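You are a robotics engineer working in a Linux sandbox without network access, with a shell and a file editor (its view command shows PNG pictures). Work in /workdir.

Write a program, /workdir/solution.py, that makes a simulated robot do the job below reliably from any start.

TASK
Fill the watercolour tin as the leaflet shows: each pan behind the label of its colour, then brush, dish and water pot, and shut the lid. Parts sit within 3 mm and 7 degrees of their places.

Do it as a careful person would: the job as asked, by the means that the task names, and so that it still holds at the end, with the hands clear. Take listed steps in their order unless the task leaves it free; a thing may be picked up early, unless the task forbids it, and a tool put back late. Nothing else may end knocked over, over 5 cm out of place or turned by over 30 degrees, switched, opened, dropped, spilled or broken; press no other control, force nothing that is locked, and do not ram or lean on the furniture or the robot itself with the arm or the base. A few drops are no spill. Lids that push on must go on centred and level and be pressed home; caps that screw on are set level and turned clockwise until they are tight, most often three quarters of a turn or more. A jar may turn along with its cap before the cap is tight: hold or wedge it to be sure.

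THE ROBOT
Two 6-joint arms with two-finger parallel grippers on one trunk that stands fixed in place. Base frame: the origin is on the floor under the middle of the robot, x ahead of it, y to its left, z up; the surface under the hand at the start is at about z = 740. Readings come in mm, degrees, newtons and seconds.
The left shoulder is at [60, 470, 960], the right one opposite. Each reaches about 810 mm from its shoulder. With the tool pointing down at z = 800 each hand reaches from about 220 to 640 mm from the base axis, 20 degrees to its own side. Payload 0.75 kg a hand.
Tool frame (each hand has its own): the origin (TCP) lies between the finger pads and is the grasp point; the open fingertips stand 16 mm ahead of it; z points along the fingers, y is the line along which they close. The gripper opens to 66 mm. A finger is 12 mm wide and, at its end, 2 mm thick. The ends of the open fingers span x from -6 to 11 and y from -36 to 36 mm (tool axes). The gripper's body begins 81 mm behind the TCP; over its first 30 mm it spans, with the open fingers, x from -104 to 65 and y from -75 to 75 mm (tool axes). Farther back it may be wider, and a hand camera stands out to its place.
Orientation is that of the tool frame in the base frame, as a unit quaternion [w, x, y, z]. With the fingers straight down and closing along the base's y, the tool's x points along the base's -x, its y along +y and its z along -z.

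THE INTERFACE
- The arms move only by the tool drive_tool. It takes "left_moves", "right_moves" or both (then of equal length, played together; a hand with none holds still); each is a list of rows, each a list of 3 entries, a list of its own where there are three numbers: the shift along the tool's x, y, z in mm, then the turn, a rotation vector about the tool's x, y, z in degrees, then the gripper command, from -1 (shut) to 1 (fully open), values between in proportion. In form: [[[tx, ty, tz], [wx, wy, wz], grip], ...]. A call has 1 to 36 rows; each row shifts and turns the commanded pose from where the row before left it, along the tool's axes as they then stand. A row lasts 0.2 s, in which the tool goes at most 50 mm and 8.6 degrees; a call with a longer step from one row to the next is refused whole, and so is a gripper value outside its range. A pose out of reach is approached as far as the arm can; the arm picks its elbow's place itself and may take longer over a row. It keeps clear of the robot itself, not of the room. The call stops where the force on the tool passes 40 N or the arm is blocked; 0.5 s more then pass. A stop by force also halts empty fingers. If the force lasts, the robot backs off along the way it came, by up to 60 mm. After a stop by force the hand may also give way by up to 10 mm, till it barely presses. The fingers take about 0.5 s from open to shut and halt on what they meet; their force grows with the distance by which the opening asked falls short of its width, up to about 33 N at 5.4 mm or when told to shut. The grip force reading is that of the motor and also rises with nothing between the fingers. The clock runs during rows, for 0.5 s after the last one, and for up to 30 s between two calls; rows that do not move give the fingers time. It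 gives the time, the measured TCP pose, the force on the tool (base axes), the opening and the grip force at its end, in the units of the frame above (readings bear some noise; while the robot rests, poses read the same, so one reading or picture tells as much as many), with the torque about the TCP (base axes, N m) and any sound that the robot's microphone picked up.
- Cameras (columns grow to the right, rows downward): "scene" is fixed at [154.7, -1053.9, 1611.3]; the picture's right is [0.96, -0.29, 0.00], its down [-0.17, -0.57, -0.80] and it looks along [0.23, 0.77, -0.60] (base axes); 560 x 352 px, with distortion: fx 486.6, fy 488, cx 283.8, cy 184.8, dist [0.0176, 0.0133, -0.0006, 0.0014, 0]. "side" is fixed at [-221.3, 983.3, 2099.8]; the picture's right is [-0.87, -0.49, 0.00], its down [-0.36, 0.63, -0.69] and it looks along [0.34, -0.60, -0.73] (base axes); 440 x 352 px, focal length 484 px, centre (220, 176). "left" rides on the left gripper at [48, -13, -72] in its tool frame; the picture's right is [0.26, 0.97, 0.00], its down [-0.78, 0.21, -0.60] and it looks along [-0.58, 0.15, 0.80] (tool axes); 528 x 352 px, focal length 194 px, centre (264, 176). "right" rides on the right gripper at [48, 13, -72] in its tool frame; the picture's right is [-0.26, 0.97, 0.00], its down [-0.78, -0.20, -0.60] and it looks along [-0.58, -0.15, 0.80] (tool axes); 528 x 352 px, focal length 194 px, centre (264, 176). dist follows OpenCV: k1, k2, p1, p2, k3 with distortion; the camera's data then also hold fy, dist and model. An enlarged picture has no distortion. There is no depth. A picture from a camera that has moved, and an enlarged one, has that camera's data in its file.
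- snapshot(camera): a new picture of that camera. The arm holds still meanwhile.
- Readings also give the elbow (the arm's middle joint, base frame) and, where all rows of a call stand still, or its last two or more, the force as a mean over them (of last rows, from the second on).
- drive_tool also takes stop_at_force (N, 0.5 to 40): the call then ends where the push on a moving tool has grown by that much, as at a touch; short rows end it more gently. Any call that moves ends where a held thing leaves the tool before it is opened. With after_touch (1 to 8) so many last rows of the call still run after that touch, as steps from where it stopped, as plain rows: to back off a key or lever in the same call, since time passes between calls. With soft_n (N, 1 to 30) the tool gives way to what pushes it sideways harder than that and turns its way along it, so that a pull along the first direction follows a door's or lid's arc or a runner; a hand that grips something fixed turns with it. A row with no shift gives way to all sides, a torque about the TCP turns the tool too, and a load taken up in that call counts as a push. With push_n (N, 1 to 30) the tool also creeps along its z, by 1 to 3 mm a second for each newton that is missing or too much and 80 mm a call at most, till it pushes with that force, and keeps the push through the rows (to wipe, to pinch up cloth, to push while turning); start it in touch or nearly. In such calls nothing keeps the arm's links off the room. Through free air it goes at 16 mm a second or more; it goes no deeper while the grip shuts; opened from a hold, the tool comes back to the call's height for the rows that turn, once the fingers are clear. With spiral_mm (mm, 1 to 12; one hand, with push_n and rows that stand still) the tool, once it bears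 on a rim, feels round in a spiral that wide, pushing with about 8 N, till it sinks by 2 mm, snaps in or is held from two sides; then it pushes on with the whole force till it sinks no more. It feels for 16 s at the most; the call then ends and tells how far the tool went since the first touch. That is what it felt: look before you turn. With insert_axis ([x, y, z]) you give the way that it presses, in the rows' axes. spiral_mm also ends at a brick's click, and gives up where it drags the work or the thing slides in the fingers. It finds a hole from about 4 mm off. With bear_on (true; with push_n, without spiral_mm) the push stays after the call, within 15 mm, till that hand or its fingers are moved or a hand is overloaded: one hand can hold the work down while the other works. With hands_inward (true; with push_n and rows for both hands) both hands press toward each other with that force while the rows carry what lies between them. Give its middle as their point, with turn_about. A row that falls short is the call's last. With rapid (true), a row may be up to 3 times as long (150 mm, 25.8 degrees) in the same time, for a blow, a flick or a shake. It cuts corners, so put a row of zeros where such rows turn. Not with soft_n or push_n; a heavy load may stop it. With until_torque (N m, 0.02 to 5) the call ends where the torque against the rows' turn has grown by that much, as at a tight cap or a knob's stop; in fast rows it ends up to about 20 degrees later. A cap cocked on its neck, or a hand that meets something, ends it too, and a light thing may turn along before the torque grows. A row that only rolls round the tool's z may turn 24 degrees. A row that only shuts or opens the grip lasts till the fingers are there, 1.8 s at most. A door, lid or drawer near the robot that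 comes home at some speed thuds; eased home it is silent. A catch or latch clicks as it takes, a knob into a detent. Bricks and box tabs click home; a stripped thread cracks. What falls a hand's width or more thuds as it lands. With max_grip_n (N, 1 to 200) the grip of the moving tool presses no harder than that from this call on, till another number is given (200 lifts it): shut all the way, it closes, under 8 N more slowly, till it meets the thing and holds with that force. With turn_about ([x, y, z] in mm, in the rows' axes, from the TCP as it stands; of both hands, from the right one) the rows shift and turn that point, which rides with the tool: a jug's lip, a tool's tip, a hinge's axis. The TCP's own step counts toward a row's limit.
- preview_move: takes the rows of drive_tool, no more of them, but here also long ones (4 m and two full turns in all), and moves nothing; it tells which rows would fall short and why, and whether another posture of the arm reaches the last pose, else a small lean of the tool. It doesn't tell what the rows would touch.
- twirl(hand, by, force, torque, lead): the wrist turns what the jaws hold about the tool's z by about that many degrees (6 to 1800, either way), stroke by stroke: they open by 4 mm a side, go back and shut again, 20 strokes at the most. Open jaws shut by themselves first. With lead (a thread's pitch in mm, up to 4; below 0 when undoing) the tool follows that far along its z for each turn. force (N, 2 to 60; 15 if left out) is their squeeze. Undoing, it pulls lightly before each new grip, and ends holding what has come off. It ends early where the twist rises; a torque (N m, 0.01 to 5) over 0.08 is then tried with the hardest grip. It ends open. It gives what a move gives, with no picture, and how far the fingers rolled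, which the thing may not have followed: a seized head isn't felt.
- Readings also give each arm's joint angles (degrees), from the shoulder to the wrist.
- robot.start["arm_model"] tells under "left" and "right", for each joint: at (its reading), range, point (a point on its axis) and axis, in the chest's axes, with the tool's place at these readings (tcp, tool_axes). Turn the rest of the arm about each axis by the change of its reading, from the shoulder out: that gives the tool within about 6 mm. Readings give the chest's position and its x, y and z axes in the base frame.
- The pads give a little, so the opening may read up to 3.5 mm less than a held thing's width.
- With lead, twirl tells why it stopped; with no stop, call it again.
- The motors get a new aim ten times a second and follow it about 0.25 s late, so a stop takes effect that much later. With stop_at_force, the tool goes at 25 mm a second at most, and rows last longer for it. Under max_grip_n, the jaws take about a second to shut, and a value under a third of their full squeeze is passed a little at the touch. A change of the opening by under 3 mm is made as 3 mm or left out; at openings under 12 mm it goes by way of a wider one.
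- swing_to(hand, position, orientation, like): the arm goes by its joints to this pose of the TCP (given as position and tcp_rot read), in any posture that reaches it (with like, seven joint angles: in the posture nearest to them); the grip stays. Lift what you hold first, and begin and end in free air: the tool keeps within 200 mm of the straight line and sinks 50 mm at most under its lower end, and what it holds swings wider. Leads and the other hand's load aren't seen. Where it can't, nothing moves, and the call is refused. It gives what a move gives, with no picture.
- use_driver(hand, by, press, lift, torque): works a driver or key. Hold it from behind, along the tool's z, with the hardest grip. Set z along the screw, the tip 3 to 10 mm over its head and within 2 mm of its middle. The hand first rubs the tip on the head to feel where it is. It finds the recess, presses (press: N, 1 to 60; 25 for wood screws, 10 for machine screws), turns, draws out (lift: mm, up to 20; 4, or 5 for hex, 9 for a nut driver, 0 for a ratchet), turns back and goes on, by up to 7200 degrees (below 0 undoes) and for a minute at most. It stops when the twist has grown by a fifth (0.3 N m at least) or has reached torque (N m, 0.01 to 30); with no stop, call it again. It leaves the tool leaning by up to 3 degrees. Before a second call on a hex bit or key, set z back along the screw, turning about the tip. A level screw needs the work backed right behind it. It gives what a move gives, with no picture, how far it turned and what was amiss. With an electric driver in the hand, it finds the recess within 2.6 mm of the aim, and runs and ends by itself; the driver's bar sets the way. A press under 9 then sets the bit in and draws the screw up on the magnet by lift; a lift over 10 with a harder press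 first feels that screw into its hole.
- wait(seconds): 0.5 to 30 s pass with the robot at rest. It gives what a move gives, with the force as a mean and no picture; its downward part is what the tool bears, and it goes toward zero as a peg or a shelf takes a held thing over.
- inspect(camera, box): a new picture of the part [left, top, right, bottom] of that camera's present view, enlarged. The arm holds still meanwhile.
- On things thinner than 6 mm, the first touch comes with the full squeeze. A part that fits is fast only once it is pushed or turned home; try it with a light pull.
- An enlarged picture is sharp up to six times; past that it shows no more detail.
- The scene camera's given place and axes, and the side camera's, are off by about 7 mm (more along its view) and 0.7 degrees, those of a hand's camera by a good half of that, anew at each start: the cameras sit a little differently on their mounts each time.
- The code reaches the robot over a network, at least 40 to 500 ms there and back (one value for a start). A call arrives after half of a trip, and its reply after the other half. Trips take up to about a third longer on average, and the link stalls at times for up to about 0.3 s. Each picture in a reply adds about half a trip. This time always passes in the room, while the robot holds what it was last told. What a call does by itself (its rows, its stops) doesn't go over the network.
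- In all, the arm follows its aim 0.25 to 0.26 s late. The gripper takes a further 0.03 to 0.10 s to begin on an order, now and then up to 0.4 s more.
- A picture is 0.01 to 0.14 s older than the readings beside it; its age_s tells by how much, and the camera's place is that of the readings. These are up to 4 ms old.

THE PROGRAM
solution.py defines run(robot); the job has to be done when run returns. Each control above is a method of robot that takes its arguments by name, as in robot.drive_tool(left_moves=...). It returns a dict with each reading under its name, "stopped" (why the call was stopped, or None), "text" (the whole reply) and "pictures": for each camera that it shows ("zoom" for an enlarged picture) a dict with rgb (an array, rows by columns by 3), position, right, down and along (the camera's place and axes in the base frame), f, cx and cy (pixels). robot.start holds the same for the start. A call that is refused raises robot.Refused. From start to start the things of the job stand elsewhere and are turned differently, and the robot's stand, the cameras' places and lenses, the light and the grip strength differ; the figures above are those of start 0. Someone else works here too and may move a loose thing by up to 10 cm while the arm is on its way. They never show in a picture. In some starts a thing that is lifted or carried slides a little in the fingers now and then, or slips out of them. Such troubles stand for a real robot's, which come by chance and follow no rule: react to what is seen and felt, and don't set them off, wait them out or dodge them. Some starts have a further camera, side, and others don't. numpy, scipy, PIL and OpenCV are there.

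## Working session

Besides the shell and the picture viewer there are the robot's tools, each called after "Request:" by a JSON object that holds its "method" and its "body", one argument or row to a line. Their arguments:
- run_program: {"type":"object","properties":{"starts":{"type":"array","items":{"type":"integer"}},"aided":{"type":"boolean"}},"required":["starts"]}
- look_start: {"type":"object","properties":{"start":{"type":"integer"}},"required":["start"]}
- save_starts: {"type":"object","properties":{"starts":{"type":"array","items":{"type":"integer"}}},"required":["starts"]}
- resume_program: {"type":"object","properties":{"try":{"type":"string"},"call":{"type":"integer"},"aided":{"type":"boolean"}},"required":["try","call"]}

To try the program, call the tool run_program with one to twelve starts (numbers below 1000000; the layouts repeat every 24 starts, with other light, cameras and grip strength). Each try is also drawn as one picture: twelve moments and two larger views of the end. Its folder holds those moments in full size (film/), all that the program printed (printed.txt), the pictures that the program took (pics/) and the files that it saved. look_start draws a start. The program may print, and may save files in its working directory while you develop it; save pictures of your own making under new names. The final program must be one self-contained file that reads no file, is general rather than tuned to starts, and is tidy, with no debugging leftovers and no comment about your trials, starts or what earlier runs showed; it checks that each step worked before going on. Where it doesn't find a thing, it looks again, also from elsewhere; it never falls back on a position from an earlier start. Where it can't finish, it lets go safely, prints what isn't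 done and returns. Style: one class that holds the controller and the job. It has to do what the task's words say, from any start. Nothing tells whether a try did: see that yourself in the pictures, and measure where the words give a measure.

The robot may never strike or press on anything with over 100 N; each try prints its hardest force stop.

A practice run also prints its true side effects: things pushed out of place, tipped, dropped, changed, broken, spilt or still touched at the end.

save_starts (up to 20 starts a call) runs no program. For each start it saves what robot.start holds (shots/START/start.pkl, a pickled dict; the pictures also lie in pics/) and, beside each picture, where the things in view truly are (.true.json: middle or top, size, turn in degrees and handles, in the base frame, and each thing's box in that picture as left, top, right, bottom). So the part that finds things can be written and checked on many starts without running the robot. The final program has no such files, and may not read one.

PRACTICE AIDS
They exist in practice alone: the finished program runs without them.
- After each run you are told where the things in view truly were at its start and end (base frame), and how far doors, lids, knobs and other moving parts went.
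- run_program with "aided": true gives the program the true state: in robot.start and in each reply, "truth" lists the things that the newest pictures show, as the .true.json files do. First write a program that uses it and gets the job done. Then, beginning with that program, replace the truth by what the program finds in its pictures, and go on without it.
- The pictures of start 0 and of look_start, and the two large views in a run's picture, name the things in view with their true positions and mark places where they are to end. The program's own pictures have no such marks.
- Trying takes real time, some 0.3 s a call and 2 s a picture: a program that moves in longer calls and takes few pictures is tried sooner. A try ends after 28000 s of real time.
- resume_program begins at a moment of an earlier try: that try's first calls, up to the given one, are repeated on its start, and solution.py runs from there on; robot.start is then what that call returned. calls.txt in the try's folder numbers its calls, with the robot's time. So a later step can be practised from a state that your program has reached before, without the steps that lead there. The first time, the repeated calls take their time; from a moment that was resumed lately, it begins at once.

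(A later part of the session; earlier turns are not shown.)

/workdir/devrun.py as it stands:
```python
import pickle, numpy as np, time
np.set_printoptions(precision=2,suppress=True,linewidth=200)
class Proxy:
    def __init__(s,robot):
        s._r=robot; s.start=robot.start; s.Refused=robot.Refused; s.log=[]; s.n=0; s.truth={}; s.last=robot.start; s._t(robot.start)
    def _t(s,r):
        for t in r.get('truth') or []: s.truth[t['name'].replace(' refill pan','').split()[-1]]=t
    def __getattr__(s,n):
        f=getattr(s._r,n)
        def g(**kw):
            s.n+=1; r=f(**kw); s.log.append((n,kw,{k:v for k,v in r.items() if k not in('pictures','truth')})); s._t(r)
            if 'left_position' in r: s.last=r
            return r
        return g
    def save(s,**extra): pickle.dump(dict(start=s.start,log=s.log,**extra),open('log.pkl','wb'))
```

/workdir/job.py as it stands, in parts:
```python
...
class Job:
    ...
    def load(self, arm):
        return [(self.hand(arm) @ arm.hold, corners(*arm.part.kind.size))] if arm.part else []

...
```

```bash
cd /workdir && sed -n 860,1300p job.py; cat devbase.py; cat solution.py
```

```text
    def lose(self, part, place):
        part.pose, part.last, part.seated = None, place[:3, 3], False

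    # Planning

    @staticmethod
    def width(kind, hold):
        return float(np.abs(hold[1, :2]) @ kind.size[:2]) if kind in (PAN, DISH) else kind.size[1]

    def strain(self, arm, hand):
        """How awkward a pose is: a hand works best upright, with its camera on the side of its shoulder."""
        wrist = self.wrist(arm, hand)
        if norm(wrist) > REACH:
            return np.inf
        tilt = tilt_of(hand)
        return tilt + 2 * max(tilt - 25, 0) + 4 * (1 + hand[:2, 0] @ wrist[:2] / norm(wrist[:2]))

    def crowding(self, arm, part, hand, opening):
        """How much a pose lacks room for the fingers and the hand."""
        if not self.reaches(arm, hand):
            return np.inf
        points = self.hull(hand, opening)
        boxes = [(self.tin @ pose, size) for pose, size in TIN_WALLS]
        boxes += [(self.tin @ other.slot if other.seated else other.pose, other.kind.size) for other in self.parts
                  if other is not part and (other.seated or other.pose is not None)]
        room = min(distance_to_box(points, *box) for box in boxes)
        return 8 * max(3 - room, 0) + 3 * max(14 - distance_to_box(points, self.lid(LID_OPEN), LID_SIZE), 0)

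    def free_spots(self, part):
        """Places on the bare mat in front of the tin where one hand can leave a part for the other, with costs."""
        length, width, height = part.kind.size
        ground = lattice(np.arange(-length / 2 - 6, length / 2 + 7, 4), np.linspace(-1, 1, 12) * (12 + width / 2),
                         (-height,))
        others = [other for other in self.parts if other is not part and other.pose is not None and not other.seated]
        finisher, spots = self.nearest_arm(carry(self.tin, part.slot[:3, 3])), []
        for x, y, yaw in product(range(-120, 121, 30), (-118, -134), (0, 30, -30)):
            spot = level([*carry(self.tin, [x, y, 0])[:2], TABLE + height], yaw_of(self.tin) + yaw)
            red, green, blue = self.colours_at(self.mat, spot, ground).T + 15
            taken = any(distance_to_box(carry(spot, ground), other.pose, other.kind.size) < 8 for other in others)
            if np.mean(green > 1.08 * np.sqrt(red * blue)) > .97 and not taken:
                stretch = norm(spot[:2, 3] - finisher.points[1, :2])
                cost = 35 + 40 * part.relays + .35 * max(stretch - 570, 0) + .05 * abs(yaw) - .1 * (y + 118)
                spots.append((cost, spot))
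        return spots

    def destination(self, arm, part, hold, spots, limit=np.inf, aside=False):
        """The best place to bring a part held like this: its cost, its pose and whether it is the part's slot."""
        options = []
        for cost, place, home in [(1000 * aside, self.tin @ part.slot, True)] + [(*spot, False) for spot in spots]:
            for alike in part.kind.alike if cost < limit else ():
                hand = place @ alike @ inv(hold)
                outside = max(abs(carry(inv(self.tin), carry(hand, arm.eye[:3, 3]))[0]) - 110, 0) if home else 0
                options.append((cost + self.strain(arm, hand) + .08 * outside, hand, place @ alike, home))
        best = limit, None, False
        for cost, hand, place, home in sorted(options, key=lambda option: option[0]):
            if cost < best[0]:
                cost += self.crowding(arm, part, raised(hand, 2), self.width(part.kind, hold) + 8)
                best = min(best, (cost, place, home), key=lambda option: option[0])
        return best

    def plan(self, part, spots):
        """The best way to take a part: the arm, the hand's pose on the part, and whether it then goes home."""
        kind, options = part.kind, []
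        floor = BOARD if part.pose[2, 3] - kind.size[2] > TABLE + 5 else TABLE
        for arm, side, lean in product(self.arms, kind.sides, (0, 8, 15, 20, 25, 30, 35, 40)):
            grasp = frame([kind.grip[0], 0, 0]) @ side @ frame([0, 0, kind.grip[2] + 5 * np.sin(np.radians(lean))],
                                                               pointing_down(0, lean))
            width = self.width(kind, inv(grasp))
            cost = .3 * self.strain(arm, part.pose @ grasp) + .6 * (width - kind.size[1])
            options.append((cost + self.random.uniform(0, 8) * np.clip(part.tries - 3, 0, 4), arm, grasp, width))
        best = 200, None, None, False
        for cost, arm, grasp, width in sorted(options, key=lambda option: option[0]):
            if cost < best[0]:
                hand = part.pose @ grasp
                cost += self.crowding(arm, part, hand, width + 12)
                cost += 8 * max(floor - self.hull(hand, width + 12)[:, 2].min(), 0) * (kind is BRUSH)
                more, place, home = self.destination(arm, part, inv(grasp), spots, best[0] - cost)
                if place is not None:
                    best = cost + more, arm, grasp, home
        return best

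    def mat_spots(self, arm, part):
        if gap(self.surveyed, self.tin)[0] > 25:
            self.survey_tin(arm)
        return self.free_spots(part)

    # Picking and placing

    def fetch(self, part):
        """Finds a part, makes sure of it from close by and lifts it."""
        if part.pose is None:
            self.find(part)
        kind = part.kind
        cost, arm, grasp, _ = self.plan(part, [])
        if cost > 35:
            cost, arm, grasp, _ = self.plan(part, self.mat_spots(self.arm, part))
        if arm is None:
            self.lose(part, part.pose)
            raise Trouble('no hand can take it')
        self.engage(arm)
        width = self.width(kind, inv(grasp))
        arm.grip = (width + 12) / 33 - 1
        self.travel(arm, self.within_reach(arm, raised(part.pose @ grasp, 45)))
        self.confirm(arm, part, 6, 7, 4)
        for _ in range(3):
            self.ease(arm, raised(part.pose @ grasp, 15))
            before = part.pose
            self.confirm(arm, part, 1, 1.5, 1)
            if gap(before, part.pose)[0] < 4:
                break
        if norm(self.ease(arm, part.pose @ grasp, .15)) > 4.5:
            self.lose(part, part.pose)
            raise Trouble('the fingers did not get down beside it')
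        error = inv(self.hand(arm)) @ part.pose @ grasp
        arm.hold = frame(error[:3, 3] * [1, 0, 1], turn(turn_of(error) * [0, 1, 0])) @ inv(grasp)
        arm.part, part.last = part, part.pose[:3, 3]
        self.set_opening(arm, 0)
        self.check_grip(arm)
        self.move(arm, self.within_reach(arm, raised(self.hand(arm), 30)), step=12)
        self.see_hold(arm)

    def confirm(self, arm, part, yaw, shift, height):
        """Measures a loose part from close by and checks its colour."""
        view = self.look(arm, part.pose[:3, 3], 1.4 if part.kind is BRUSH else 2)
        pose = self.see_part(view, part.kind, part.pose, .3 + min(tilt_of(part.pose), 2), yaw, shift, height)
        if pose is None:
            pose = self.see_part(view, part.kind, part.pose, 6, 8, 9, 5)
        if pose is None or self.over_tin(pose[:3, 3]) and pose[2, 3] < INSERT + part.kind.seat - 4:
            part.misses.append(part.pose)
            self.lose(part, part.pose)
            raise Trouble('it is not where it was')
        part.pose, colour = pose, self.colour_of(view, part.kind, pose)
        if colour is not None and part.kind is PAN:
            self.name_things([SimpleNamespace(kind=PAN, pose=pose, colour=colour, trust=1.6, doubt=0)])
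            if part.pose is not pose:
                raise Trouble('the pan that was taken for it has another colour')

    def check_grip(self, arm):
        if abs(arm.opening + 1 - self.width(arm.part.kind, arm.hold)) > 4:
            raise Trouble('it is not properly in the fingers')

    def see_hold(self, arm):
        """Follows the held part if it has clearly slid or turned between the fingers."""
        self.check_grip(arm)
        kind = arm.part.kind
        view = self.look(arm, self.hand(arm)[:3, 3], 1.4 if kind is BRUSH else 2)
        guess = view.hand @ arm.hold
        _, kept = self.match(view, kind, guess, [.1, .3, .1, .2, .1, .2], view.hand)
        if kept < .8:
            pose, share = max((self.match(view, kind, guess, [.5, 8, .5, 4, .3, 4], view.hand, guide)
                               for guide in (slice(None), slice(-64, None))), key=lambda match: match[1])
            if share > max(kept + .15, .75):
                arm.hold = inv(view.hand) @ pose

    def see_both(self, arm, shift):
        """Measures the held part and the tin. Returns how far the tin is from where it was thought."""
        self.see_hold(arm)
        tin = self.see_tin(self.look(arm), .6, shift / 3, shift, 1.2, self.load(arm))
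        if tin is None:
            self.survey_tin(arm)
            return np.inf
        moved, self.tin = norm(carry(tin, arm.part.slot[:3, 3]) - carry(self.tin, arm.part.slot[:3, 3])), tin
        return moved

    def deliver(self, arm, aside=False):
        """Brings the held part home, or aside to where it can be taken anew if this hand cannot."""
        part = arm.part
        for _ in range(5):
            cost, place, home = self.destination(arm, part, arm.hold, [], aside=aside)
            if cost > 35:
                cost, place, home = self.destination(arm, part, arm.hold, self.mat_spots(arm, part), aside=aside)
            if place is None:
                break
            alike = inv(part.slot) @ inv(self.tin) @ place
            over = inv(self.tin) @ place
            over[1:3, 3] = -35 if home else -70, part.kind.size[2] + 32
            self.travel(arm, self.within_reach(arm, self.tin @ over @ inv(arm.hold)))
            if self.see_both(arm, 9) > 20:
                continue
            if not home:
                return self.set_down(arm, level([*carry(self.tin, (inv(self.tin) @ place)[:3, 3])[:2], place[2, 3]], 0)
                                     @ frame(rotation=place[:3, :3]))
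            if self.insert(arm, alike):
                self.let_go(arm)
                return self.verify(part, arm)
        raise Trouble('it could not be brought to its place')

    def insert(self, arm, alike):
        """Lowers the held part into its slot. Returns False if the tin has gone."""
        part = arm.part
        depth = part.kind.size[2] - part.kind.seat

        def goal(height, shift=(0, 0)):
            return self.tin @ frame([*shift, height]) @ part.slot @ alike @ inv(arm.hold)

        self.move(arm, self.within_reach(arm, goal(depth + 22)))
        for shift in ((0, 0), (0, 0), (1.3, 0), (-1.3, 0), (0, 1.2), (0, -1.2)):
            for _ in range(3):
                self.ease(arm, goal(depth + 11, shift))
                moved = self.see_both(arm, 3)
                if moved > 20:
                    return False
                if moved < 3:
                    break
            stop = max(-self.hull(inv(self.tin) @ goal(0), arm.opening)[:, 2].min(), 0)
            if self.lower(arm, goal(0, shift), depth + 1) < min(stop + 2.5, 5):
                return True
            self.move(arm, self.within_reach(arm, goal(depth + 20)), step=8)
        raise Trouble('it does not go into its slot')

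    def let_go(self, arm):
        part, pose = arm.part, self.hand(arm) @ arm.hold
        self.set_opening(arm, self.width(part.kind, arm.hold) + 8)
        arm.part, part.pose, part.last = None, pose, pose[:3, 3]
        self.move(arm, self.within_reach(arm, raised(self.hand(arm), 15)), step=5)
        arm.grip = 1.
        self.move(arm, self.within_reach(arm, raised(self.hand(arm), 25)), step=12)

    def set_down(self, arm, place):
        part = arm.part
        self.move(arm, self.within_reach(arm, raised(place @ inv(arm.hold), 35)), raised(place @ inv(arm.hold), 15))
        self.ease(arm, raised(place @ inv(arm.hold), -2.5), 0)
        self.let_go(arm)
        part.pose, part.relays = level([*part.pose[:2, 3], place[2, 3]], yaw_of(part.pose)), part.relays + 1
        self.confirm(arm, part, 2, 3, 2)

    def verify(self, part, arm=None):
        """Looks whether a part is home; at first from where the arm stands, if one is given."""
        part.seated, size = False, (*part.kind.size[:2], part.kind.seat + 2)
        for yaw in (90, 60, 120):
            place = carry(self.tin, part.slot[:3, 3])
            if arm:
                view = self.look(arm, place, 1.5)
            else:
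                arm = self.nearest_arm(place)
                view = self.look_from_above(arm, place, 165, -yaw * arm.side, 1.5)
            tin = self.see_tin(view, .6, 1.5, 4, 1.2, [(self.tin @ part.slot, corners(*size))]) if view else None
            if tin is None:
                self.survey_tin(arm)
            else:
                self.tin, part.pose = tin, self.see_part(view, part.kind, tin @ part.slot, 4, 2, 2, 2.5)
                if part.pose is not None:
                    part.rest = inv(tin) @ part.pose
                    part.seated = self.is_home(part)
                    if part.seated or yaw != 90:
                        return
            arm = None
        self.lose(part, self.tin @ part.slot)
        raise Trouble('it is not to be seen in its slot')

    @staticmethod
    def is_home(part):
        error = inv(part.slot) @ part.rest
        return norm(error[:2, 3]) < 2.8 and error[2, 3] < 2.2 and tilt_of(error) < 4.5

    # The lid

    def fork(self, arm, style, angle, behind=0, away=0):
        """A hand that comes in from its own side and has the lid's edge between its open fingers."""
        radius, lean, yaw = style
        place = carry(frame(HINGE, turn([-angle, 0, 0])), [(max(yaw - 8, 0) * .4 - 112) * arm.side, -radius, 0])
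        rotation = pointing_down(90 - (90 - yaw) * arm.side, lean)
        return self.tin @ frame(place + [0, behind, 0], rotation) @ frame([0, 0, -away])

    def raise_lid(self):
        """Swings the lid over its hinge, to where it can be pushed down from above."""
        start = self.lid_angle if self.lid_angle > LID_RAISED else LID_OPEN
        for style, arm in product(FORKS, self.arms):
            if all(self.reaches(arm, self.fork(arm, style, *pose), REACH + 10, 4)
                   for pose in ((start, 23, 70), (start, 23), (95,), (58,), (58, 8, 60))):
                break
        else:
            raise Trouble('no hand reaches it')
        if arm is not self.arm:
            self.survey_tin(arm)
        self.travel(arm, self.fork(arm, style, start, 23, 70))
        self.move(arm, self.fork(arm, style, start, 23), step=10)
        self.move(arm, *[self.fork(arm, style, angle) for angle in [*np.arange(start - 2, 60, -5), 58]])
        self.move(arm, self.fork(arm, style, 58, 8), self.fork(arm, style, 58, 8, 60), step=8)
        self.lid_angle = LID_RAISED
        self.rise(arm, OVER_LID)

    def on_lid(self, arm, angle, above, lean):
        """A hand with its shut fingertips over the lid's outer face, near the catch."""
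        place = carry(inv(self.tin) @ self.lid(angle), [-10 * arm.side, -52, above])
        return self.tin @ frame(place, pointing_down(90 - 70 * arm.side, lean))

    def press_lid(self):
        """Pushes the lid down and presses it home, and feels whether it has come all the way."""
        arm, start = self.nearest_arm(carry(self.tin, [0, -56, 0])), max(self.lid_angle, 4)
        lean = next(lean for lean in range(10, 61, 5) if lean == 60 or all(
            self.reaches(arm, self.on_lid(arm, angle, 10, lean)) for angle in (start, 0)))
        self.engage(arm)
        arm.grip = -1.
        self.travel(arm, self.within_reach(arm, self.on_lid(arm, start, 40, lean)))
        self.move(arm, *[self.on_lid(arm, angle, 0, lean) for angle in np.arange(start + 4, 4, -4)], step=10)
        for depth in range(-6, 16, 3):
            height = self.ease(arm, self.on_lid(arm, 0, -depth, lean), 0, brief=True)[2] - depth
            if height + depth > 11:
                break
        self.lid_angle, self.pressed = 0, height < 1.5
        self.rise(arm, TRAVEL + 30)

    def close_lid(self):
        expected = self.lid_angle
        self.survey_tin(self.arm)
        if self.lid_angle > LID_RAISED or self.lid_angle == LID_RAISED and expected == 0:
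            self.raise_lid()
        elif self.lid_angle > 3 or not self.pressed:
            self.press_lid()
        else:
            self.shut = True

    # Recovering

    def rise(self, arm, height):
        hand = self.hand(arm)
        self.move(arm, self.within_reach(arm, raised(hand, max(height - hand[2, 3], 5))), step=10)

    def back_off(self):
        """Gets the working arm free after a mishap and notes a part that it has lost."""
        arm = self.arm
        self.anchor(arm)
        part = arm.part
        if part and abs(arm.opening + 1 - self.width(part.kind, arm.hold)) > 4:
            self.set_opening(arm, min(self.width(part.kind, arm.hold), 40) + 14 if arm.opening < 40 else 66)
            self.lose(part, self.hand(arm))
            arm.part = None
        self.rise(arm, OVER_LID if self.full else TRAVEL + 5)

    def persist(self, name, step, done, attempts):
        """Repeats a step until it has worked."""
        for _ in range(attempts):
            try:
                if not done():
                    step()
            except (Trouble, self.robot.Refused) as trouble:
                print('%s: %s' % (name, trouble))
                try:
                    self.back_off()
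                except (Trouble, self.robot.Refused):
                    self.anchor(self.arm)
        return done()

    # The job

    def install(self, part):
        part.tries += 1
        if self.arm.part:
            self.deliver(self.arm, aside=True)
        self.fetch(part)
        self.deliver(self.arm)

    def review(self):
        """Makes sure that every part is still home."""
        for part in sorted(self.parts, key=lambda part: part.slot[0, 3] * self.arm.side):
            self.verify(part, self.arm)
        self.full = all(part.seated for part in self.parts)

    def fill(self):
        for part in self.parts:
            if not self.persist(part.name, lambda: self.install(part), lambda: part.seated, 10):
                return
        self.review()

    def run(self):
        for arm in self.arms:
            self.anchor(arm)
        if self.persist('finding the tin', self.prepare, lambda: self.ready, 3):
            if self.persist('filling', self.fill, lambda: self.full, 2):
                self.persist('lid', self.close_lid, lambda: self.shut, 10)
        self.persist('letting go', lambda: self.deliver(self.arm, aside=True), lambda: not self.arm.part, 3)
        for arm in self.arms:
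            self.persist('parking', lambda: self.park(arm), lambda: arm.parked, 2)
        missing = ', '.join(part.name for part in self.parts if not part.seated)
        print('Done.' if self.shut else 'Not done: the lid is not shut. Not in place: %s.' % (missing or 'nothing'))


def run(robot):
    Job(robot).run()
from job import *
from devrun import *
import traceback,sys,time,copy,glob
def rel(A,B): D=inv(A)@B; return f'{D[:3,3].round(1)} {turn_of(D).round(1)}'
def tr(P,n):
    if n not in P.truth or 'tin' not in P.truth: return ''
    t=P.truth[n]; tin=P.truth['tin']; T=level(tin['centre'][:2]+[0],tin['yaw'])
    return f"TRUE {t['centre']} tilt {t['tilt']} off {(carry(inv(T),t['centre'])[:2]-SLOTS[n]).round(1)} dyaw {(t['yaw']-tin['yaw']+45)%90-45} tin {tin['centre'][:2]} {tin['yaw']}"
class Dev(Job):
    def __init__(s,robot):
        s.moves=[]; s.views=[]; s.tag=''; s.f=open('trace.txt','w'); super().__init__(robot)
    def say(s,*a): print(f'[{s.robot.n} v{len(s.views)-1} {s.robot.last.get("clock",0):.0f}s]',*a,file=s.f,flush=True)
    steps=None
    def ease(s,arm,g,*a,**k):
        q=arm.joints.copy(); e=super().ease(arm,g,*a,**k); s.moves.append((arm.name,q,arm.joints.copy(),g,e,arm.lag.copy(),sys._getframe(1).f_code.co_name))
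        f=s.robot.last[arm.name+'_contact_force']; t=s.robot.last['text']; snd=' '.join(l for l in t.split('\n') if 'click' in l or 'thud' in l or 'sound' in l)
        if s.steps is not None: s.steps.append(f'({e[0]:.1f} {e[1]:.1f} {e[2]:.1f}|{f[2]:.0f}{snd})')
        else: s.say('  ease',sys._getframe(1).f_code.co_name,f'z{g[2,3]:.1f}',e.round(1),f,snd)
        return e
    def look(s,arm,*a,**k):
        v=super().look(arm,*a,**k); v.arm=arm.name; v.truth=dict(s.robot.truth); v.tag=s.tag+' '+sys._getframe(1).f_code.co_name; v.call=s.robot.n; v.fits=[]; v.calls=[]; s.views.append(v); return v
    def fit(s,view,image,guess,start,edges,*a):
        r=super().fit(view,image,guess,start,edges,*a); s.lastfit=r
        if hasattr(view,'fits'): view.fits.append((r[0],edges))
        return r
    def search(s,*a): r=super().search(*a); s.lastscore=r[1]; return r
    def match(s,view,kind,guess,spread,pivot=None,*a):
        r=super().match(view,kind,guess,spread,pivot,*a); p,h,sh=s.lastfit
        view.calls.append(('part',[n for n,x in KINDS.items() if x is kind][0],guess,spread,pivot,r))
        s.say('  part',sys._getframe(2).f_code.co_name,h,round(sh,2),round(float(s.lastscore),2),rel(guess,r[0]),f'z{r[0][2,3]:.1f}'); return r
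    def lower(s,arm,g,c):
        s.steps=[]; h=super().lower(arm,g,c); s.say('  lower',round(h,1),' '.join(s.steps)); s.steps=None; return h
    def see_tin(s,view,*a,**k):
        g=s.tin; r=super().see_tin(view,*a,**k); p,h,sh=s.lastfit
        view.calls.append(('tin',[(x.seated,x.rest) for x in s.parts],g,a,k,r))
        s.say('  tin',sys._getframe(1).f_code.co_name,'OK' if r is not None else 'FAIL',h,round(sh,2),round(float(s.lastscore),2),rel(g,r) if r is not None else '',f'z{p[2,3]:.1f} tilt{tilt_of(p):.1f}'); return r
    def calibrate_eye(s,arm): r=super().calibrate_eye(arm); s.say('eye',arm.name,r[0],r[1][:3,3].round(1)); return r
    def calibrate(s,arm): s.tag='cal'; super().calibrate(arm); s.say('offsets',arm.offset.round(1),arm.white); s.tag='scan'
    def scan(s,*a):
        super().scan(*a); s.say('scan',' '.join(f'{p.name}:{p.pose[0,3]:.0f},{p.pose[1,3]:.0f},{yaw_of(p.pose):.0f}/{colour_misfit(p.colour,p.paint):.0f}' for p in s.parts if p.pose is not None and not p.seated))
    def plan(s,part,spots):
        t=time.time(); r=super().plan(part,spots); s.say(' plan',len(spots),round(r[0],1),r[1] and (r[1].name,round(tilt_of(r[2])),round(yaw_of(r[2]))),r[3],f'{time.time()-t:.1f}s'); return r
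    def install(s,part): s.tag=part.name; s.say('INSTALL',part.name); s.checkpoint(); super().install(part)
    def raise_lid(s): s.tag='lid'; s.say('RAISE'); super().raise_lid()
    def press_lid(s): s.tag='lid'; s.say('PRESS'); super().press_lid(); s.say('PRESSED',s.pressed)
    def close_lid(s): s.tag='lid'; s.say('CLOSE'); s.checkpoint(); super().close_lid()
    def review(s): s.tag='review'; s.say('REVIEW'); s.checkpoint(); super().review()
    def prepare(s): super().prepare(); s.say('BASE',[rel(np.eye(4),inv(s.tin)@a.base@s.tin) for a in s.arms])
    def see_face(s,view):
        t=time.time(); r=super().see_face(view); s.say('  face',r is not None,s.lastfit[1:],f'{time.time()-t:.1f}s'); return r
    def survey_tin(s,arm):
        r=super().survey_tin(arm); T=s.robot.truth
        s.say('SURVEY',arm.name,s.tin[:3,3].round(1),round(yaw_of(s.tin),1),'lid',round(s.lid_angle,1),'TRUE',*((T['tin']['centre'],T['tin']['yaw'],T.get('lid',{}).get('now')) if 'tin' in T else ())); return r
    points=None
    def checkpoint(s):
        if s.points is None: s.points={}
        strip=lambda o,*k:{a:copy.deepcopy(b) for a,b in vars(o).items() if a not in k}
        s.points[s.robot.n]=dict(parts=[strip(p,'kind') for p in s.parts],arms=[dict(strip(a,'part'),part=a.part and a.part.name) for a in s.arms],arm=s.arm.name,
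            job={k:getattr(s,k) for k in ('tin','surveyed','mat','lid_angle','shut','ready','full','pressed')})
    def restore(s,c):
        for p,d in zip(s.parts,c['parts']): vars(p).update(d)
        for a,d in zip(s.arms,c['arms']): vars(a).update(d); a.part=a.part and [p for p in s.parts if p.name==a.part][0]
        vars(s).update(c['job']); s.arm=[a for a in s.arms if a.name==c['arm']][0]
    def is_home(s,part):
        r=Job.is_home(part); s.say(' HOME' if r else ' NOT HOME',part.name,rel(part.slot,part.rest),tr(s.robot,part.name)); return r
    def back_off(s): s.say('TROUBLE',sys.exc_info()[1],s.arm.opening); super().back_off()
KINDS=dict(PAN=PAN,DISH=DISH,POT=POT,BRUSH=BRUSH,PALE_PAN=PALE_PAN)
def main(robot,exp=lambda j,P:j.run(),cls=Dev,resume=None):
    P=Proxy(robot); t=time.time()
    if resume:
        P.old=pickle.load(open(f'/workdir/runs/{resume[0]}/log.pkl','rb')); P.start=P.old['start']; P.n=resume[1]
    j=cls(P)
    if resume and resume[1] in (P.old.get('points') or {}): j.restore(P.old['points'][resume[1]])
    try: exp(j,P)
    except Exception: traceback.print_exc(file=sys.stdout)
    for a in j.arms: a.part=None
    P.save(moves=j.moves,views=j.views,arms=j.arms,points=j.points)
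    print(f'real {time.time()-t:.0f}s cpu {time.process_time():.0f}s')
_print=print
def quiet():
    import job; seen={}
    def p(*a):
        k=' '.join(map(str,a)); seen[k]=seen.get(k,0)+1
        if seen[k]<=2: _print(k)
    job.print=p
quiet()
import sys; sys.path.insert(0,'/workdir')
from devbase import *
def run(robot): main(robot)
```

```bash
cd /workdir && cp solution.py dev/stub.py && cp job.py solution.py && cp job.py dev/job_v4.py && cat devrun.py && cat ed.py && cat ld.py show.py && ls runs | tail -8
```

```text
import pickle, numpy as np, time
np.set_printoptions(precision=2,suppress=True,linewidth=200)
class Proxy:
    def __init__(s,robot):
        s._r=robot; s.start=robot.start; s.Refused=robot.Refused; s.log=[]; s.n=0; s.truth={}; s.last=robot.start; s._t(robot.start)
    def _t(s,r):
        for t in r.get('truth') or []: s.truth[t['name'].replace(' refill pan','').split()[-1]]=t
    def __getattr__(s,n):
        f=getattr(s._r,n)
        def g(**kw):
            s.n+=1; r=f(**kw); s.log.append((n,kw,{k:v for k,v in r.items() if k not in('pictures','truth')})); s._t(r)
            if 'left_position' in r: s.last=r
            return r
        return g
    def save(s,**extra): pickle.dump(dict(start=s.start,log=s.log,**extra),open('log.pkl','wb'))
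class Ed:
    def __init__(s,p='/workdir/job.py'): s.p=p; s.s=open(p).read()
    def rep(s,a,b):
        assert s.s.count(a)==1,(s.s.count(a),a); s.s=s.s.replace(a,b)
    def block(s,a,b,new):
        assert s.s.count(a)==1,(s.s.count(a),a); i=s.s.index(a); k=s.s.index(b,i+1); s.s=s.s[:i]+new+s.s[k:]
    def save(s): compile(s.s,s.p,'exec'); open(s.p,'w').write(s.s)
from job import *
import pickle,sys,glob
from mont import mont
np.set_printoptions(precision=2,suppress=True,linewidth=200)
def load(run):
    L=pickle.load(open(sorted(glob.glob(f'/workdir/runs/{run}*/log.pkl'),key=len)[0],'rb'))
    class R: start=L['start']
    return L,Job(R)
def draw(j,v,T,E,k=1,col=(0,255,255),im=None):
    if im is None: im=cv2.resize(v.rgb[...,::-1],None,fx=k,fy=k,interpolation=cv2.INTER_CUBIC)
    for u in j.project(v,T,E[:,:3])*k:
        if np.abs(u).max()<5000: cv2.circle(im,(int(u[0]),int(u[1])),0 if k==1 else 1,col,-1)
    return im
from ld import *
def show(L,j,idx,cols=3,out='pics/m.png',scale=1):
    ims=[]
    for i in idx:
        v=L['views'][i]; im=v.rgb[...,::-1].copy()
        for k,(p,e) in enumerate(getattr(v,'fits',[])):
            if len(e): draw(j,v,p,e,im=im,col=[(0,255,255),(0,0,255),(255,0,255),(255,255,0)][k%4])
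        cv2.putText(im,f'{i} {v.tag}',(4,14),0,.5,(0,255,255)); ims.append(im)
    mont(ims,out,cols,scale)
if __name__=='__main__':
    L,j=load(sys.argv[1]); idx=[int(a) for a in sys.argv[2:]]; show(L,j,idx,3 if len(idx)!=4 else 2)
032_start38
032_start39
033_start13
033_start16
033_start4
033_start5
033_start6
033_start8
```

Request:
{"method": "run_program", "body": {
  "starts": [1,2]
}}

```text
start 1: the program ran to its end; ended at 799 s after 517 calls; force stops 0; side effects: none; picture: runs/034_start1/film.png
truly, at the start (base frame, mm): watercolour tin middle [413.0, -17.0, 747.0], turned -86.0 degrees; teal refill pan middle [290.0, 318.0, 756.0], turned -88.0 degrees; red refill pan middle [282.0, 216.0, 756.0], turned -62.0 degrees; white refill pan middle [352.0, 320.0, 756.0], turned -88.0 degrees; yellow refill pan middle [355.0, 236.0, 756.0], turned -88.0 degrees; brown refill pan middle [414.0, 322.0, 756.0], turned -88.0 degrees; pink refill pan middle [417.0, 238.0, 756.0], turned -88.0 degrees; blue refill pan middle [476.0, 324.0, 756.0], turned -88.0 degrees; orange refill pan middle [479.0, 240.0, 756.0], turned -88.0 degrees; green refill pan middle [305.0, -217.0, 756.0], turned -92.0 degrees; purple refill pan middle [304.0, -314.0, 756.0], turned 69.0 degrees; travel brush middle [490.0, -260.0, 760.0], turned -1.0 degrees; small blue dish middle [393.0, -220.0, 756.0], turned -92.0 degrees; little water pot middle [397.0, -318.0, 758.0], turned 117.0 degrees; brush board middle [397.0, -262.0, 749.0], turned -92.0 degrees; watercolour tin lid middle [559.0, -6.0, 802.0], turned to 135.0 degrees (shut 0.0, open 135.0)
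truly, at the end (base frame, mm): watercolour tin middle [413.0, -16.0, 747.0], turned -86.0 degrees; teal refill pan middle [408.0, 34.0, 751.0], turned -86.0 degrees; red refill pan middle [367.0, -20.0, 751.0], turned -86.0 degrees; white refill pan middle [420.0, -117.0, 751.0], turned -86.0 degrees; yellow refill pan middle [360.0, 81.0, 751.0], turned -86.0 degrees; brown refill pan middle [416.0, -66.0, 751.0], turned -86.0 degrees; pink refill pan middle [371.0, -71.0, 751.0], turned -86.0 degrees; blue refill pan middle [404.0, 85.0, 751.0], turned -85.0 degrees; orange refill pan middle [363.0, 30.0, 751.0], turned -86.0 degrees; green refill pan middle [412.0, -16.0, 751.0], turned -86.0 degrees; purple refill pan middle [375.0, -122.0, 751.0], turned 94.0 degrees; travel brush middle [461.0, 45.0, 753.0], turned 5.0 degrees; small blue dish middle [468.0, -54.0, 751.0], turned -86.0 degrees; little water pot middle [472.0, -111.0, 753.0], turned 91.0 degrees; folded yellow t-shirt middle [381.0, 561.0, 792.0], turned -90.0 degrees; folded yellow t-shirt middle [387.0, 555.0, 771.0], turned -89.0 degrees
truly, parts that move: watercolour tin lid turns from 0 (shut) to 135 (open) degrees: 135 at the start, -0 to 135 on the way, -0 at the end
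Done.

start 2: the program ran to its end; ended at 926 s after 540 calls; force stops 0; side effects: none; picture: runs/034_start2/film.png
truly, at the start (base frame, mm): watercolour tin middle [435.0, 37.0, 747.0], turned -86.0 degrees; teal refill pan middle [351.0, 364.0, 756.0], turned -89.0 degrees; red refill pan middle [352.0, 280.0, 756.0], turned -89.0 degrees; white refill pan middle [413.0, 365.0, 756.0], turned -89.0 degrees; yellow refill pan middle [414.0, 281.0, 756.0], turned -89.0 degrees; brown refill pan middle [475.0, 366.0, 756.0], turned -89.0 degrees; pink refill pan middle [476.0, 282.0, 756.0], turned -89.0 degrees; blue refill pan middle [537.0, 367.0, 756.0], turned -89.0 degrees; orange refill pan middle [538.0, 283.0, 756.0], turned -89.0 degrees; green refill pan middle [308.0, -180.0, 756.0], turned 43.0 degrees; purple refill pan middle [328.0, -274.0, 756.0], turned -70.0 degrees; travel brush middle [497.0, -202.0, 760.0], turned 11.0 degrees; small blue dish middle [409.0, -167.0, 756.0], turned -86.0 degrees; little water pot middle [409.0, -265.0, 758.0], turned -80.0 degrees; pan board middle [444.0, 323.0, 744.0], turned -89.0 degrees; brush board middle [407.0, -223.0, 749.0], turned -80.0 degrees
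truly, at the end (base frame, mm): watercolour tin middle [438.0, 34.0, 747.0], turned -86.0 degrees; teal refill pan middle [433.0, 85.0, 751.0], turned -86.0 degrees; red refill pan middle [392.0, 31.0, 751.0], turned -86.0 degrees; white refill pan middle [444.0, -67.0, 751.0], turned -86.0 degrees; yellow refill pan middle [386.0, 132.0, 751.0], turned -86.0 degrees; brown refill pan middle [441.0, -17.0, 751.0], turned -86.0 degrees; pink refill pan middle [395.0, -20.0, 751.0], turned -86.0 degrees; blue refill pan middle [430.0, 135.0, 751.0], turned -86.0 degrees; orange refill pan middle [388.0, 81.0, 751.0], turned 93.0 degrees; green refill pan middle [437.0, 33.0, 751.0], turned -86.0 degrees; purple refill pan middle [399.0, -70.0, 751.0], turned -87.0 degrees; travel brush middle [487.0, 94.0, 753.0], turned 4.0 degrees; small blue dish middle [493.0, -4.0, 751.0], turned -86.0 degrees; little water pot middle [497.0, -61.0, 753.0], turned -104.0 degrees; folded yellow t-shirt middle [431.0, 611.0, 792.0], turned -90.0 degrees; folded yellow t-shirt middle [437.0, 605.0, 771.0], turned -89.0 degrees
truly, parts that move: watercolour tin lid turns from 0 (shut) to 135 (open) degrees: 135 at the start, -0 to 135 on the way, -0 at the end
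Done.
```

```bash
cd /workdir && ls runs/034_start1 runs/034_start1/film | head -40; ls runs/034_start1/pics | wc -l; ls runs/034_start1/pics | tail -5; cat runs/034_start1/printed.txt; tail -3 runs/034_start1/calls.txt; df -h /workdir | tail -1; du -sh runs
```

```text
runs/034_start1:
calls.txt
film
film.png
pics
printed.txt
solution.py

runs/034_start1/film:
00_0s.png
01_30s.png
02_78s.png
03_111s.png
04_142s.png
05_181s.png
06_255s.png
07_321s.png
08_400s.png
09_498s.png
10_685s.png
11_799s.png
340
543_left.png
551_left.json
551_left.png
564_right.json
564_right.png
Done.
515 794.6 s drive_tool
516 794.7 s snapshot
517 799.3 s drive_tool
/dev/vda        252G  5.4G   76G   7% /
3.9G	runs
```

View /workdir/runs/034_start1/film.png

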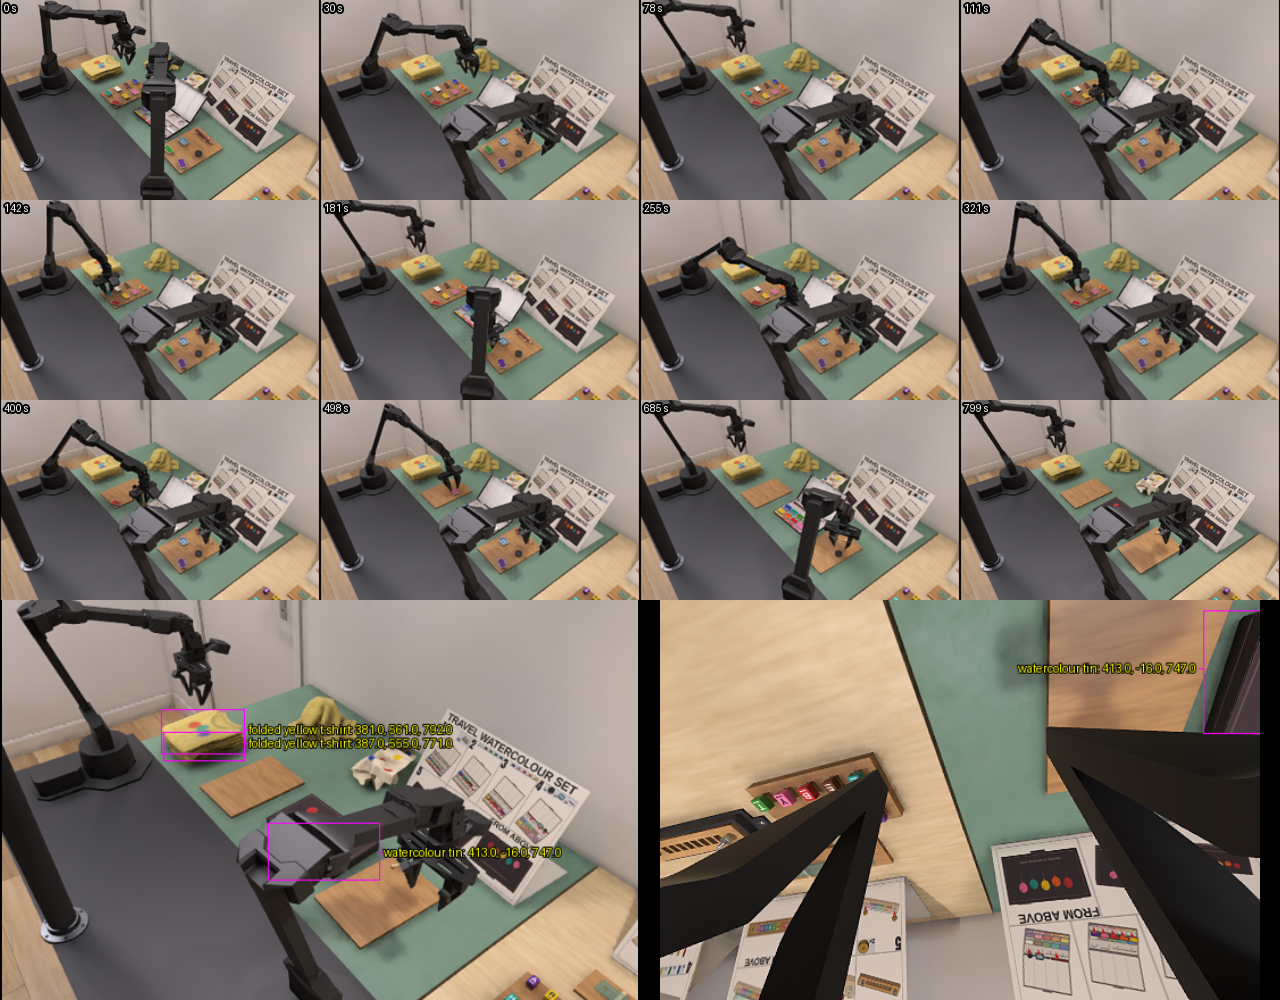

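```bash
cd /workdir && cp dev/stub.py solution.py && grep -h "HOME brush" runs/03[1-3]*/trace.txt | cut -c1-220 | head -40; echo; awk '/INSTALL brush/{f=1} /INSTALL dish/{f=0} f' runs/033_start6/trace.txt | cut -c1-260 | head -70
```

```text
[444 v135 698s]  HOME brush [-0.6  0.6 -0.2] [0.  0.8 0. ] TRUE [487.0, -95.0, 753.0] tilt 90 off [-1.1  0.4] dyaw 0.0 tin [437.0, -158.0] -88.0
[526 v170 808s]  HOME brush [-0.2  0.1  0.3] [0.  0.5 0.2] TRUE [487.0, -95.0, 753.0] tilt 90 off [-1.1  0.4] dyaw 0.0 tin [437.0, -158.0] -88.0
[437 v138 630s]  HOME brush [ 0.9 -0.7  1.4] [-0.  -0.5 -0.2] TRUE [549.0, 43.0, 753.0] tilt 90 off [ 3.  -0.9] dyaw 0.0 tin [485.0, 1.0] -105.0
[505 v156 1033s]  HOME brush [ 1.7  0.  -0.1] [0.  2.5 0.9] TRUE [538.0, -59.0, 753.0] tilt 90 off [-1.2  0.4] dyaw 0.0 tin [466.0, -95.0] -113.0
[576 v184 1143s]  HOME brush [-0.4 -0.1  0.5] [-0.   1.2  0.3] TRUE [538.0, -59.0, 753.0] tilt 90 off [-1.2  0.4] dyaw 0.0 tin [466.0, -95.0] -113.0
[459 v145 840s]  HOME brush [1.5 0.  1.6] [ 0.  -1.6 -0.5] TRUE [505.0, 78.0, 753.0] tilt 90 off [1.9 0.5] dyaw 0.0 tin [472.0, 7.0] -73.0
[537 v177 964s]  HOME brush [ 1.6 -0.6  2.1] [-0.  -0.6 -0.6] TRUE [505.0, 78.0, 753.0] tilt 90 off [1.9 0.5] dyaw 0.0 tin [472.0, 7.0] -73.0
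[451 v140 742s]  HOME brush [ 0.5  0.5 -0. ] [ 0.   0.7 -0. ] TRUE [487.0, -95.0, 753.0] tilt 90 off [-0.1  0.3] dyaw 0.0 tin [437.0, -157.0] -88.0
[531 v174 852s]  HOME brush [0.5 0.2 0. ] [0.  0.4 0.1] TRUE [487.0, -95.0, 753.0] tilt 90 off [-0.1  0.3] dyaw 0.0 tin [437.0, -157.0] -88.0
[684 v225 1535s]  HOME brush [ 2.7 -0.4  1.5] [-0.  -0.5 -0.1] TRUE [482.0, 54.0, 753.0] tilt 90 off [ 4.1 -0.4] dyaw 0.0 tin [448.0, -14.0] -74.0
[755 v254 1634s]  NOT HOME brush [ 3.   0.4 -0.9] [0.  0.3 0.1] TRUE [482.0, 54.0, 753.0] tilt 90 off [ 3.8 -1.3] dyaw 0.0 tin [449.0, -14.0] -74.0
[758 v255 1646s]  HOME brush [ 2.2 -0.6  1.9] [-0.  -2.7 -0.4] TRUE [482.0, 54.0, 753.0] tilt 90 off [ 3.8 -1.3] dyaw 0.0 tin [449.0, -14.0] -74.0
[437 v136 637s]  HOME brush [ 0.8 -0.   1.4] [ 0.  -0.4 -0.2] TRUE [548.0, 44.0, 753.0] tilt 90 off [2.7 0.9] dyaw 0.0 tin [483.0, 1.0] -104.0
[529 v172 757s]  HOME brush [ 2.8 -0.4  1.2] [-0.   0.4  0.1] TRUE [548.0, 44.0, 753.0] tilt 90 off [2.7 0.9] dyaw 0.0 tin [483.0, 1.0] -104.0
[449 v137 680s]  HOME brush [0.  0.5 0.2] [ 0.  -0.3 -0. ] TRUE [493.0, -87.0, 753.0] tilt 90 off [-0.7  0.8] dyaw 0.0 tin [447.0, -153.0] -84.0
[520 v166 767s]  HOME brush [-0.1  0.1  0.3] [0.  0.7 0.2] TRUE [493.0, -87.0, 753.0] tilt 90 off [-0.8 -0.1] dyaw 0.0 tin [448.0, -153.0] -84.0

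[393 v122 573s] INSTALL brush
[393 v122 573s]  plan 0 200 None False 0.9s
[393 v122 573s]  plan 17 37.5 ('right', 0, 0) False 0.3s
[395 v123 577s]   part confirm 113 1.0 0.28 [-1.2 -1.3  2.1] [-0.  -0.  -1.2] z767.1
[396 v123 580s]   ease fetch z773.6 [-0.6 -0.8 -1.3] [0.8, 0.2, -0.6] 
[397 v124 580s]   part confirm 125 1.0 0.28 [ 0.1  0.1 -0. ] [ 0. -0.  0.] z767.1
[398 v124 583s]   ease fetch z758.6 [-0.7 -0.5 -1. ] [-1.0, 0.2, 0.0] 
[401 v125 586s]   part fetch 72 0.97 0.19 [-0. -0.  0.] [ 0. -0. -0.] z793.3
[403 v126 589s]   part see_both 61 0.85 0.14 [-0.  0.  0.] [-0. -0.  0.] z793.8
[404 v127 589s]   tin see_both OK 198 0.98 0.32 [ 0.7 -1.  -0.5] [-0.3 -0.1  0.2] z750.1 tilt0.1
[406 v127 594s]   ease set_down z740.0 [1.8 0.4 3.5] [1.4, 3.5, 0.3] 
[410 v128 599s]   part confirm 132 1.0 0.36 [-0.3 -0.1  1. ] [-0.  -0.  -0.1] z753.0
[410 v128 599s] INSTALL brush
[410 v128 599s]  plan 0 34.1 ('left', 15, 180) True 0.3s
[413 v129 608s]   part confirm 93 0.82 0.28 [-2.5 -0.2 -0.2] [ 0.   0.  -0.7] z752.8
[414 v129 611s]   ease fetch z760.6 [-0.3 -0.  -0.1] [0.2, -1.4, -0.6] 
[415 v130 611s]   part confirm 96 0.82 0.29 [-0.5 -0.1 -0.2] [-0.   0.   0.1] z752.6
[416 v130 614s]   ease fetch z745.4 [-0.4  0.7 -0.5] [-3.1, 5.3, -0.5] 
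[419 v131 617s]   part fetch 51 0.74 0.19 [0. 0. 0.] [-0.  0. -0.] z781.3
[419 v131 617s]   part see_hold 51 0.7 0.19 [-0.5  0.   0.4] [-0.   0.2  0.1] z781.7
[419 v131 617s]   part see_hold 48 0.64 0.1 [-0.5  0.   0.5] [-0.  -0.1  0. ] z781.8
[421 v132 620s]   part see_both 30 0.43 0.19 [0. 0. 0.] [-0. -0. -0.] z795.3
[421 v132 620s]   part see_hold 49 0.69 0.19 [-0.3  0.   1. ] [-0.  1.  0.] z796.3
[421 v132 620s]   part see_hold 28 0.38 0.11 [8.4 0.  3.2] [-0.  16.5 -0. ] z798.4
[422 v133 620s]   tin see_both OK 161 0.86 0.31 [-0.   2.2  0.6] [ 0.1  0.1 -0.1] z750.6 tilt0.2
[424 v133 625s]   ease insert z766.2 [ 1.3 -0.5  1. ] [2.5, -2.6, -1.1] 
[425 v134 625s]   part see_both 55 0.81 0.17 [-0. -0. -0.] [ 0. -0.  0.] z774.5
[426 v135 625s]   tin see_both OK 54 0.75 0.24 [ 1.3 -1.5 -0.2] [-0.1  0.1  0.2] z750.6 tilt0.1
[433 v135 632s]   lower 1.9 (0.9 1.2 -0.6|-3) (-1.8 0.6 -2.5|2) (-0.8 0.1 -0.0|3) (0.1 -0.3 0.1|3) (0.6 -0.9 2.2|5) (0.7 -1.0 4.5|7)
[437 v136 637s]   tin verify OK 179 0.85 0.31 [ 1.4 -3.4 -0.3] [-0.1 -0.   0.8] z750.3 tilt0.0
[437 v136 637s]   part verify 102 0.89 0.25 [ 0.8 -0.   1.4] [ 0.  -0.4 -0.2] z760.4
[437 v136 637s]  HOME brush [ 0.8 -0.   1.4] [ 0.  -0.4 -0.2] TRUE [548.0, 44.0, 753.0] tilt 90 off [2.7 0.9] dyaw 0.0 tin [483.0, 1.0] -104.0
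```

```bash
cd /workdir && awk '/INSTALL brush/{f=1} /INSTALL dish/{f=0} f' runs/033_start5/trace.txt | cut -c1-260 | head -60; python3 - <<'E'
import json,glob
d=json.load(open(sorted(glob.glob('shots/0/pics/*scene.true.json')+glob.glob('shots/0/*scene*true.json'))[0]))
for t in d if isinstance(d,list) else d['things']:
    if 'brush' in t['name'] or 'tin' in t['name']: print(t)
E
```

```text
[386 v121 667s] INSTALL brush
[386 v121 667s]  plan 0 200 None False 0.4s
[386 v121 667s]  plan 18 38.2 ('right', 0, 0) False 0.3s
[388 v122 671s]   part confirm 118 1.0 0.27 [0.2 0.4 1.8] [ 0.   0.  -0.1] z766.8
[389 v122 675s]   ease fetch z773.3 [-0.3  0.1 -0.5] [-7.4, -3.6, -1.1] 
[390 v123 675s]   part confirm 124 1.0 0.26 [ 0.3 -0.2 -0.3] [-0.  -0.  -0.1] z766.5
[391 v123 678s]   ease fetch z758.0 [0.  0.4 0.7] [-2.9, -1.5, -0.9] 
[394 v124 681s]   part fetch 70 0.96 0.19 [0. 0. 0.] [-0. -0.  0.] z793.9
[396 v125 686s]   part see_both 66 0.89 0.18 [ 0.1 -0.   0. ] [ 0.  0. -0.] z789.6
[397 v126 686s]   tin see_both OK 172 0.89 0.31 [ 0.4  0.3 -0.8] [ 0.  -0.2  0.1] z750.2 tilt0.0
[399 v126 692s]   ease set_down z741.7 [0.2 2.6 3.3] [5.8, 10.7, 3.0] 
[403 v127 697s]   part confirm 129 0.98 0.36 [0.2 0.2 1.6] [ 0.   0.  -0.2] z753.6
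[403 v127 697s] INSTALL brush
[403 v127 697s]  plan 0 26.4 ('left', 8, 180) True 0.4s
[406 v128 707s]   part confirm 82 0.84 0.29 [-0.1 -1.   1.2] [-0.   0.   0.6] z754.8
[407 v128 711s]   ease fetch z762.0 [ 0.7 -0.1  0.3] [-4.3, 5.2, 0.0] 
[408 v129 711s]   part confirm 88 0.77 0.27 [-0.3 -0.2 -0.1] [-0.   0.   0.1] z754.7
[409 v129 714s]   ease fetch z746.9 [ 0.3 -0.1 -0.3] [-0.9, 0.1, -0.1] 
[412 v130 718s]   part fetch 41 0.65 0.17 [-0.  0.  0.] [-0.  0. -0.] z782.0
[412 v130 718s]   part see_hold 43 0.67 0.18 [-0.  -0.  -0.1] [0.  0.5 0. ] z781.9
[412 v130 718s]   part see_hold 43 0.66 0.07 [-0.  -0.  -0.1] [0.  0.5 0. ] z781.9
[414 v131 721s]   part see_both 19 0.31 0.17 [-0.  0.  0.] [-0.  0. -0.] z795.5
[414 v131 721s]   part see_hold 36 0.56 0.18 [-0.4  0.   1.1] [-0.   0.1 -0. ] z796.5
[414 v131 721s]   part see_hold 30 0.39 0.08 [0.4 0.  1.1] [-0.   1.6 -0. ] z796.6
[415 v132 721s]   tin see_both OK 209 0.9 0.34 [-0.1 -1.4 -0.5] [-0.  0.  0.] z749.7 tilt0.0
[417 v132 727s]   ease insert z764.6 [0.7 0.1 2.8] [-2.0, 2.8, 0.6] 
[418 v133 727s]   part see_both 35 0.57 0.16 [-0. -0. -0.] [ 0. -0.  0.] z775.0
[418 v133 727s]   part see_hold 51 0.81 0.16 [ 0.  -0.1 -1.4] [0.  0.4 0.1] z773.7
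[418 v133 727s]   part see_hold 8 0.11 0.08 [-0.4  0.   1.3] [-0.   3.  -0.1] z776.3
[419 v134 727s]   tin see_both OK 75 0.76 0.24 [-0.7 -0.2  0.5] [-0.1 -0.1 -0.1] z750.0 tilt0.1
[427 v134 738s]   lower 1.1 (-0.6 -0.8 -1.4|-3) (-0.3 -0.1 -0.6|-3) (-0.2 0.9 -0.9|2) (-0.5 -1.3 -0.2|2) (0.6 -2.5 1.4|6) (0.7 -2.4 3.7|9) (0.6 -2.4 4.6|4)
[431 v135 743s]   tin verify FAIL 35 0.13 0.06  z750.8 tilt0.3
[432 v135 746s] TROUBLE the left arm was stopped: stopped in row 5 (left hand): the force on the tool passed its limit at 40 N (the readings are from after the stop); the commanded pose is now the measured one 65.8
[434 v135 748s] INSTALL brush
[434 v135 748s]  plan 0 40.7 ('left', 22, -176) True 0.2s
[434 v135 748s]  plan 16 40.7 ('left', 22, -176) True 0.2s
[436 v136 751s]   part confirm 0 0.0 0.01 [ 0. -0. -0.] [-0.  0. -0.] z759.3
[436 v136 751s]   part confirm 64 0.72 0.04 [  4.7 -23.3   5.5] [-0.   3.4 10.5] z756.4
[437 v136 755s]   ease fetch z765.0 [-0.2  1.4 -4.7] [4.6, -3.2, -1.5] 
[438 v137 755s]   part confirm 40 0.31 0.04 [0.  2.7 0. ] [ 0.   0.  -0.2] z757.4
[438 v137 755s]   part confirm 24 0.33 0.14 [  0.6 -33.1   4. ] [-0.   0.2 -0.2] z748.8
[438 v137 755s] TROUBLE it is not where it was 23.9
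[440 v137 759s] INSTALL brush
[442 v138 762s] scan dish:461,-231,90/5 pot:460,-316,0/2
[444 v139 767s] scan dish:461,-231,90/5 pot:460,-316,0/2
[447 v140 780s] scan dish:461,-231,90/5 pot:460,-316,0/2
[450 v141 792s] scan dish:461,-231,90/5 pot:460,-316,0/2
[452 v142 798s] scan dish:461,-231,90/5 pot:460,-316,0/2
[454 v143 804s] scan dish:461,-231,90/5 pot:460,-316,0/2
[457 v144 816s] scan dish:461,-231,90/5 pot:460,-316,0/2
[460 v145 828s] scan dish:461,-231,90/5 pot:460,-316,0/2
[462 v146 835s] scan dish:461,-231,90/5 pot:460,-316,0/2
[465 v147 846s] scan dish:461,-231,90/5 pot:460,-316,0/2
[468 v148 859s] scan dish:461,-231,90/5 pot:460,-316,0/2
[470 v149 865s] scan dish:461,-231,90/5 pot:460,-316,0/2
[473 v150 877s] scan dish:461,-231,90/5 pot:460,-316,0/2
[476 v151 887s] scan dish:461,-231,90/5 pot:460,-316,0/2
[479 v152 898s] scan dish:460,-232,90/5 pot:460,-316,0/2
[481 v153 904s] scan dish:460,-232,90/5 pot:460,-316,0/2
[484 v154 914s] scan dish:460,-232,90/5 pot:460,-316,0/2
{'name': 'watercolour tin', 'centre': [475.0, 2.0, 747.0], 'size': [262.0, 158.0, 14.0], 'yaw': -72.0, 'tilt': 0, 'foot_top_z': [740.0, 754.0], 'box': [234, 163, 332, 232]}
{'name': 'travel brush', 'centre': [515.0, -279.0, 760.0], 'size': [12.0, 12.0, 120.0], 'yaw': -5.0, 'tilt': 90, 'foot_top_z': [754.0, 766.0], 'box': [322, 238, 338, 274]}
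{'name': 'watercolour tin lid', 'centre': [614.0, 47.0, 802.0], 'handles': [[665.0, 63.0, 865.0]], 'moves': 'turns', 'axis': [-0.31, 0.95, 0.0], 'pivot': [551.0, 26.0, 754.0], 'now': 135.0, 'shut_open': [0.0, 135.0], 'box': [279, 120, 369, 207]}
```

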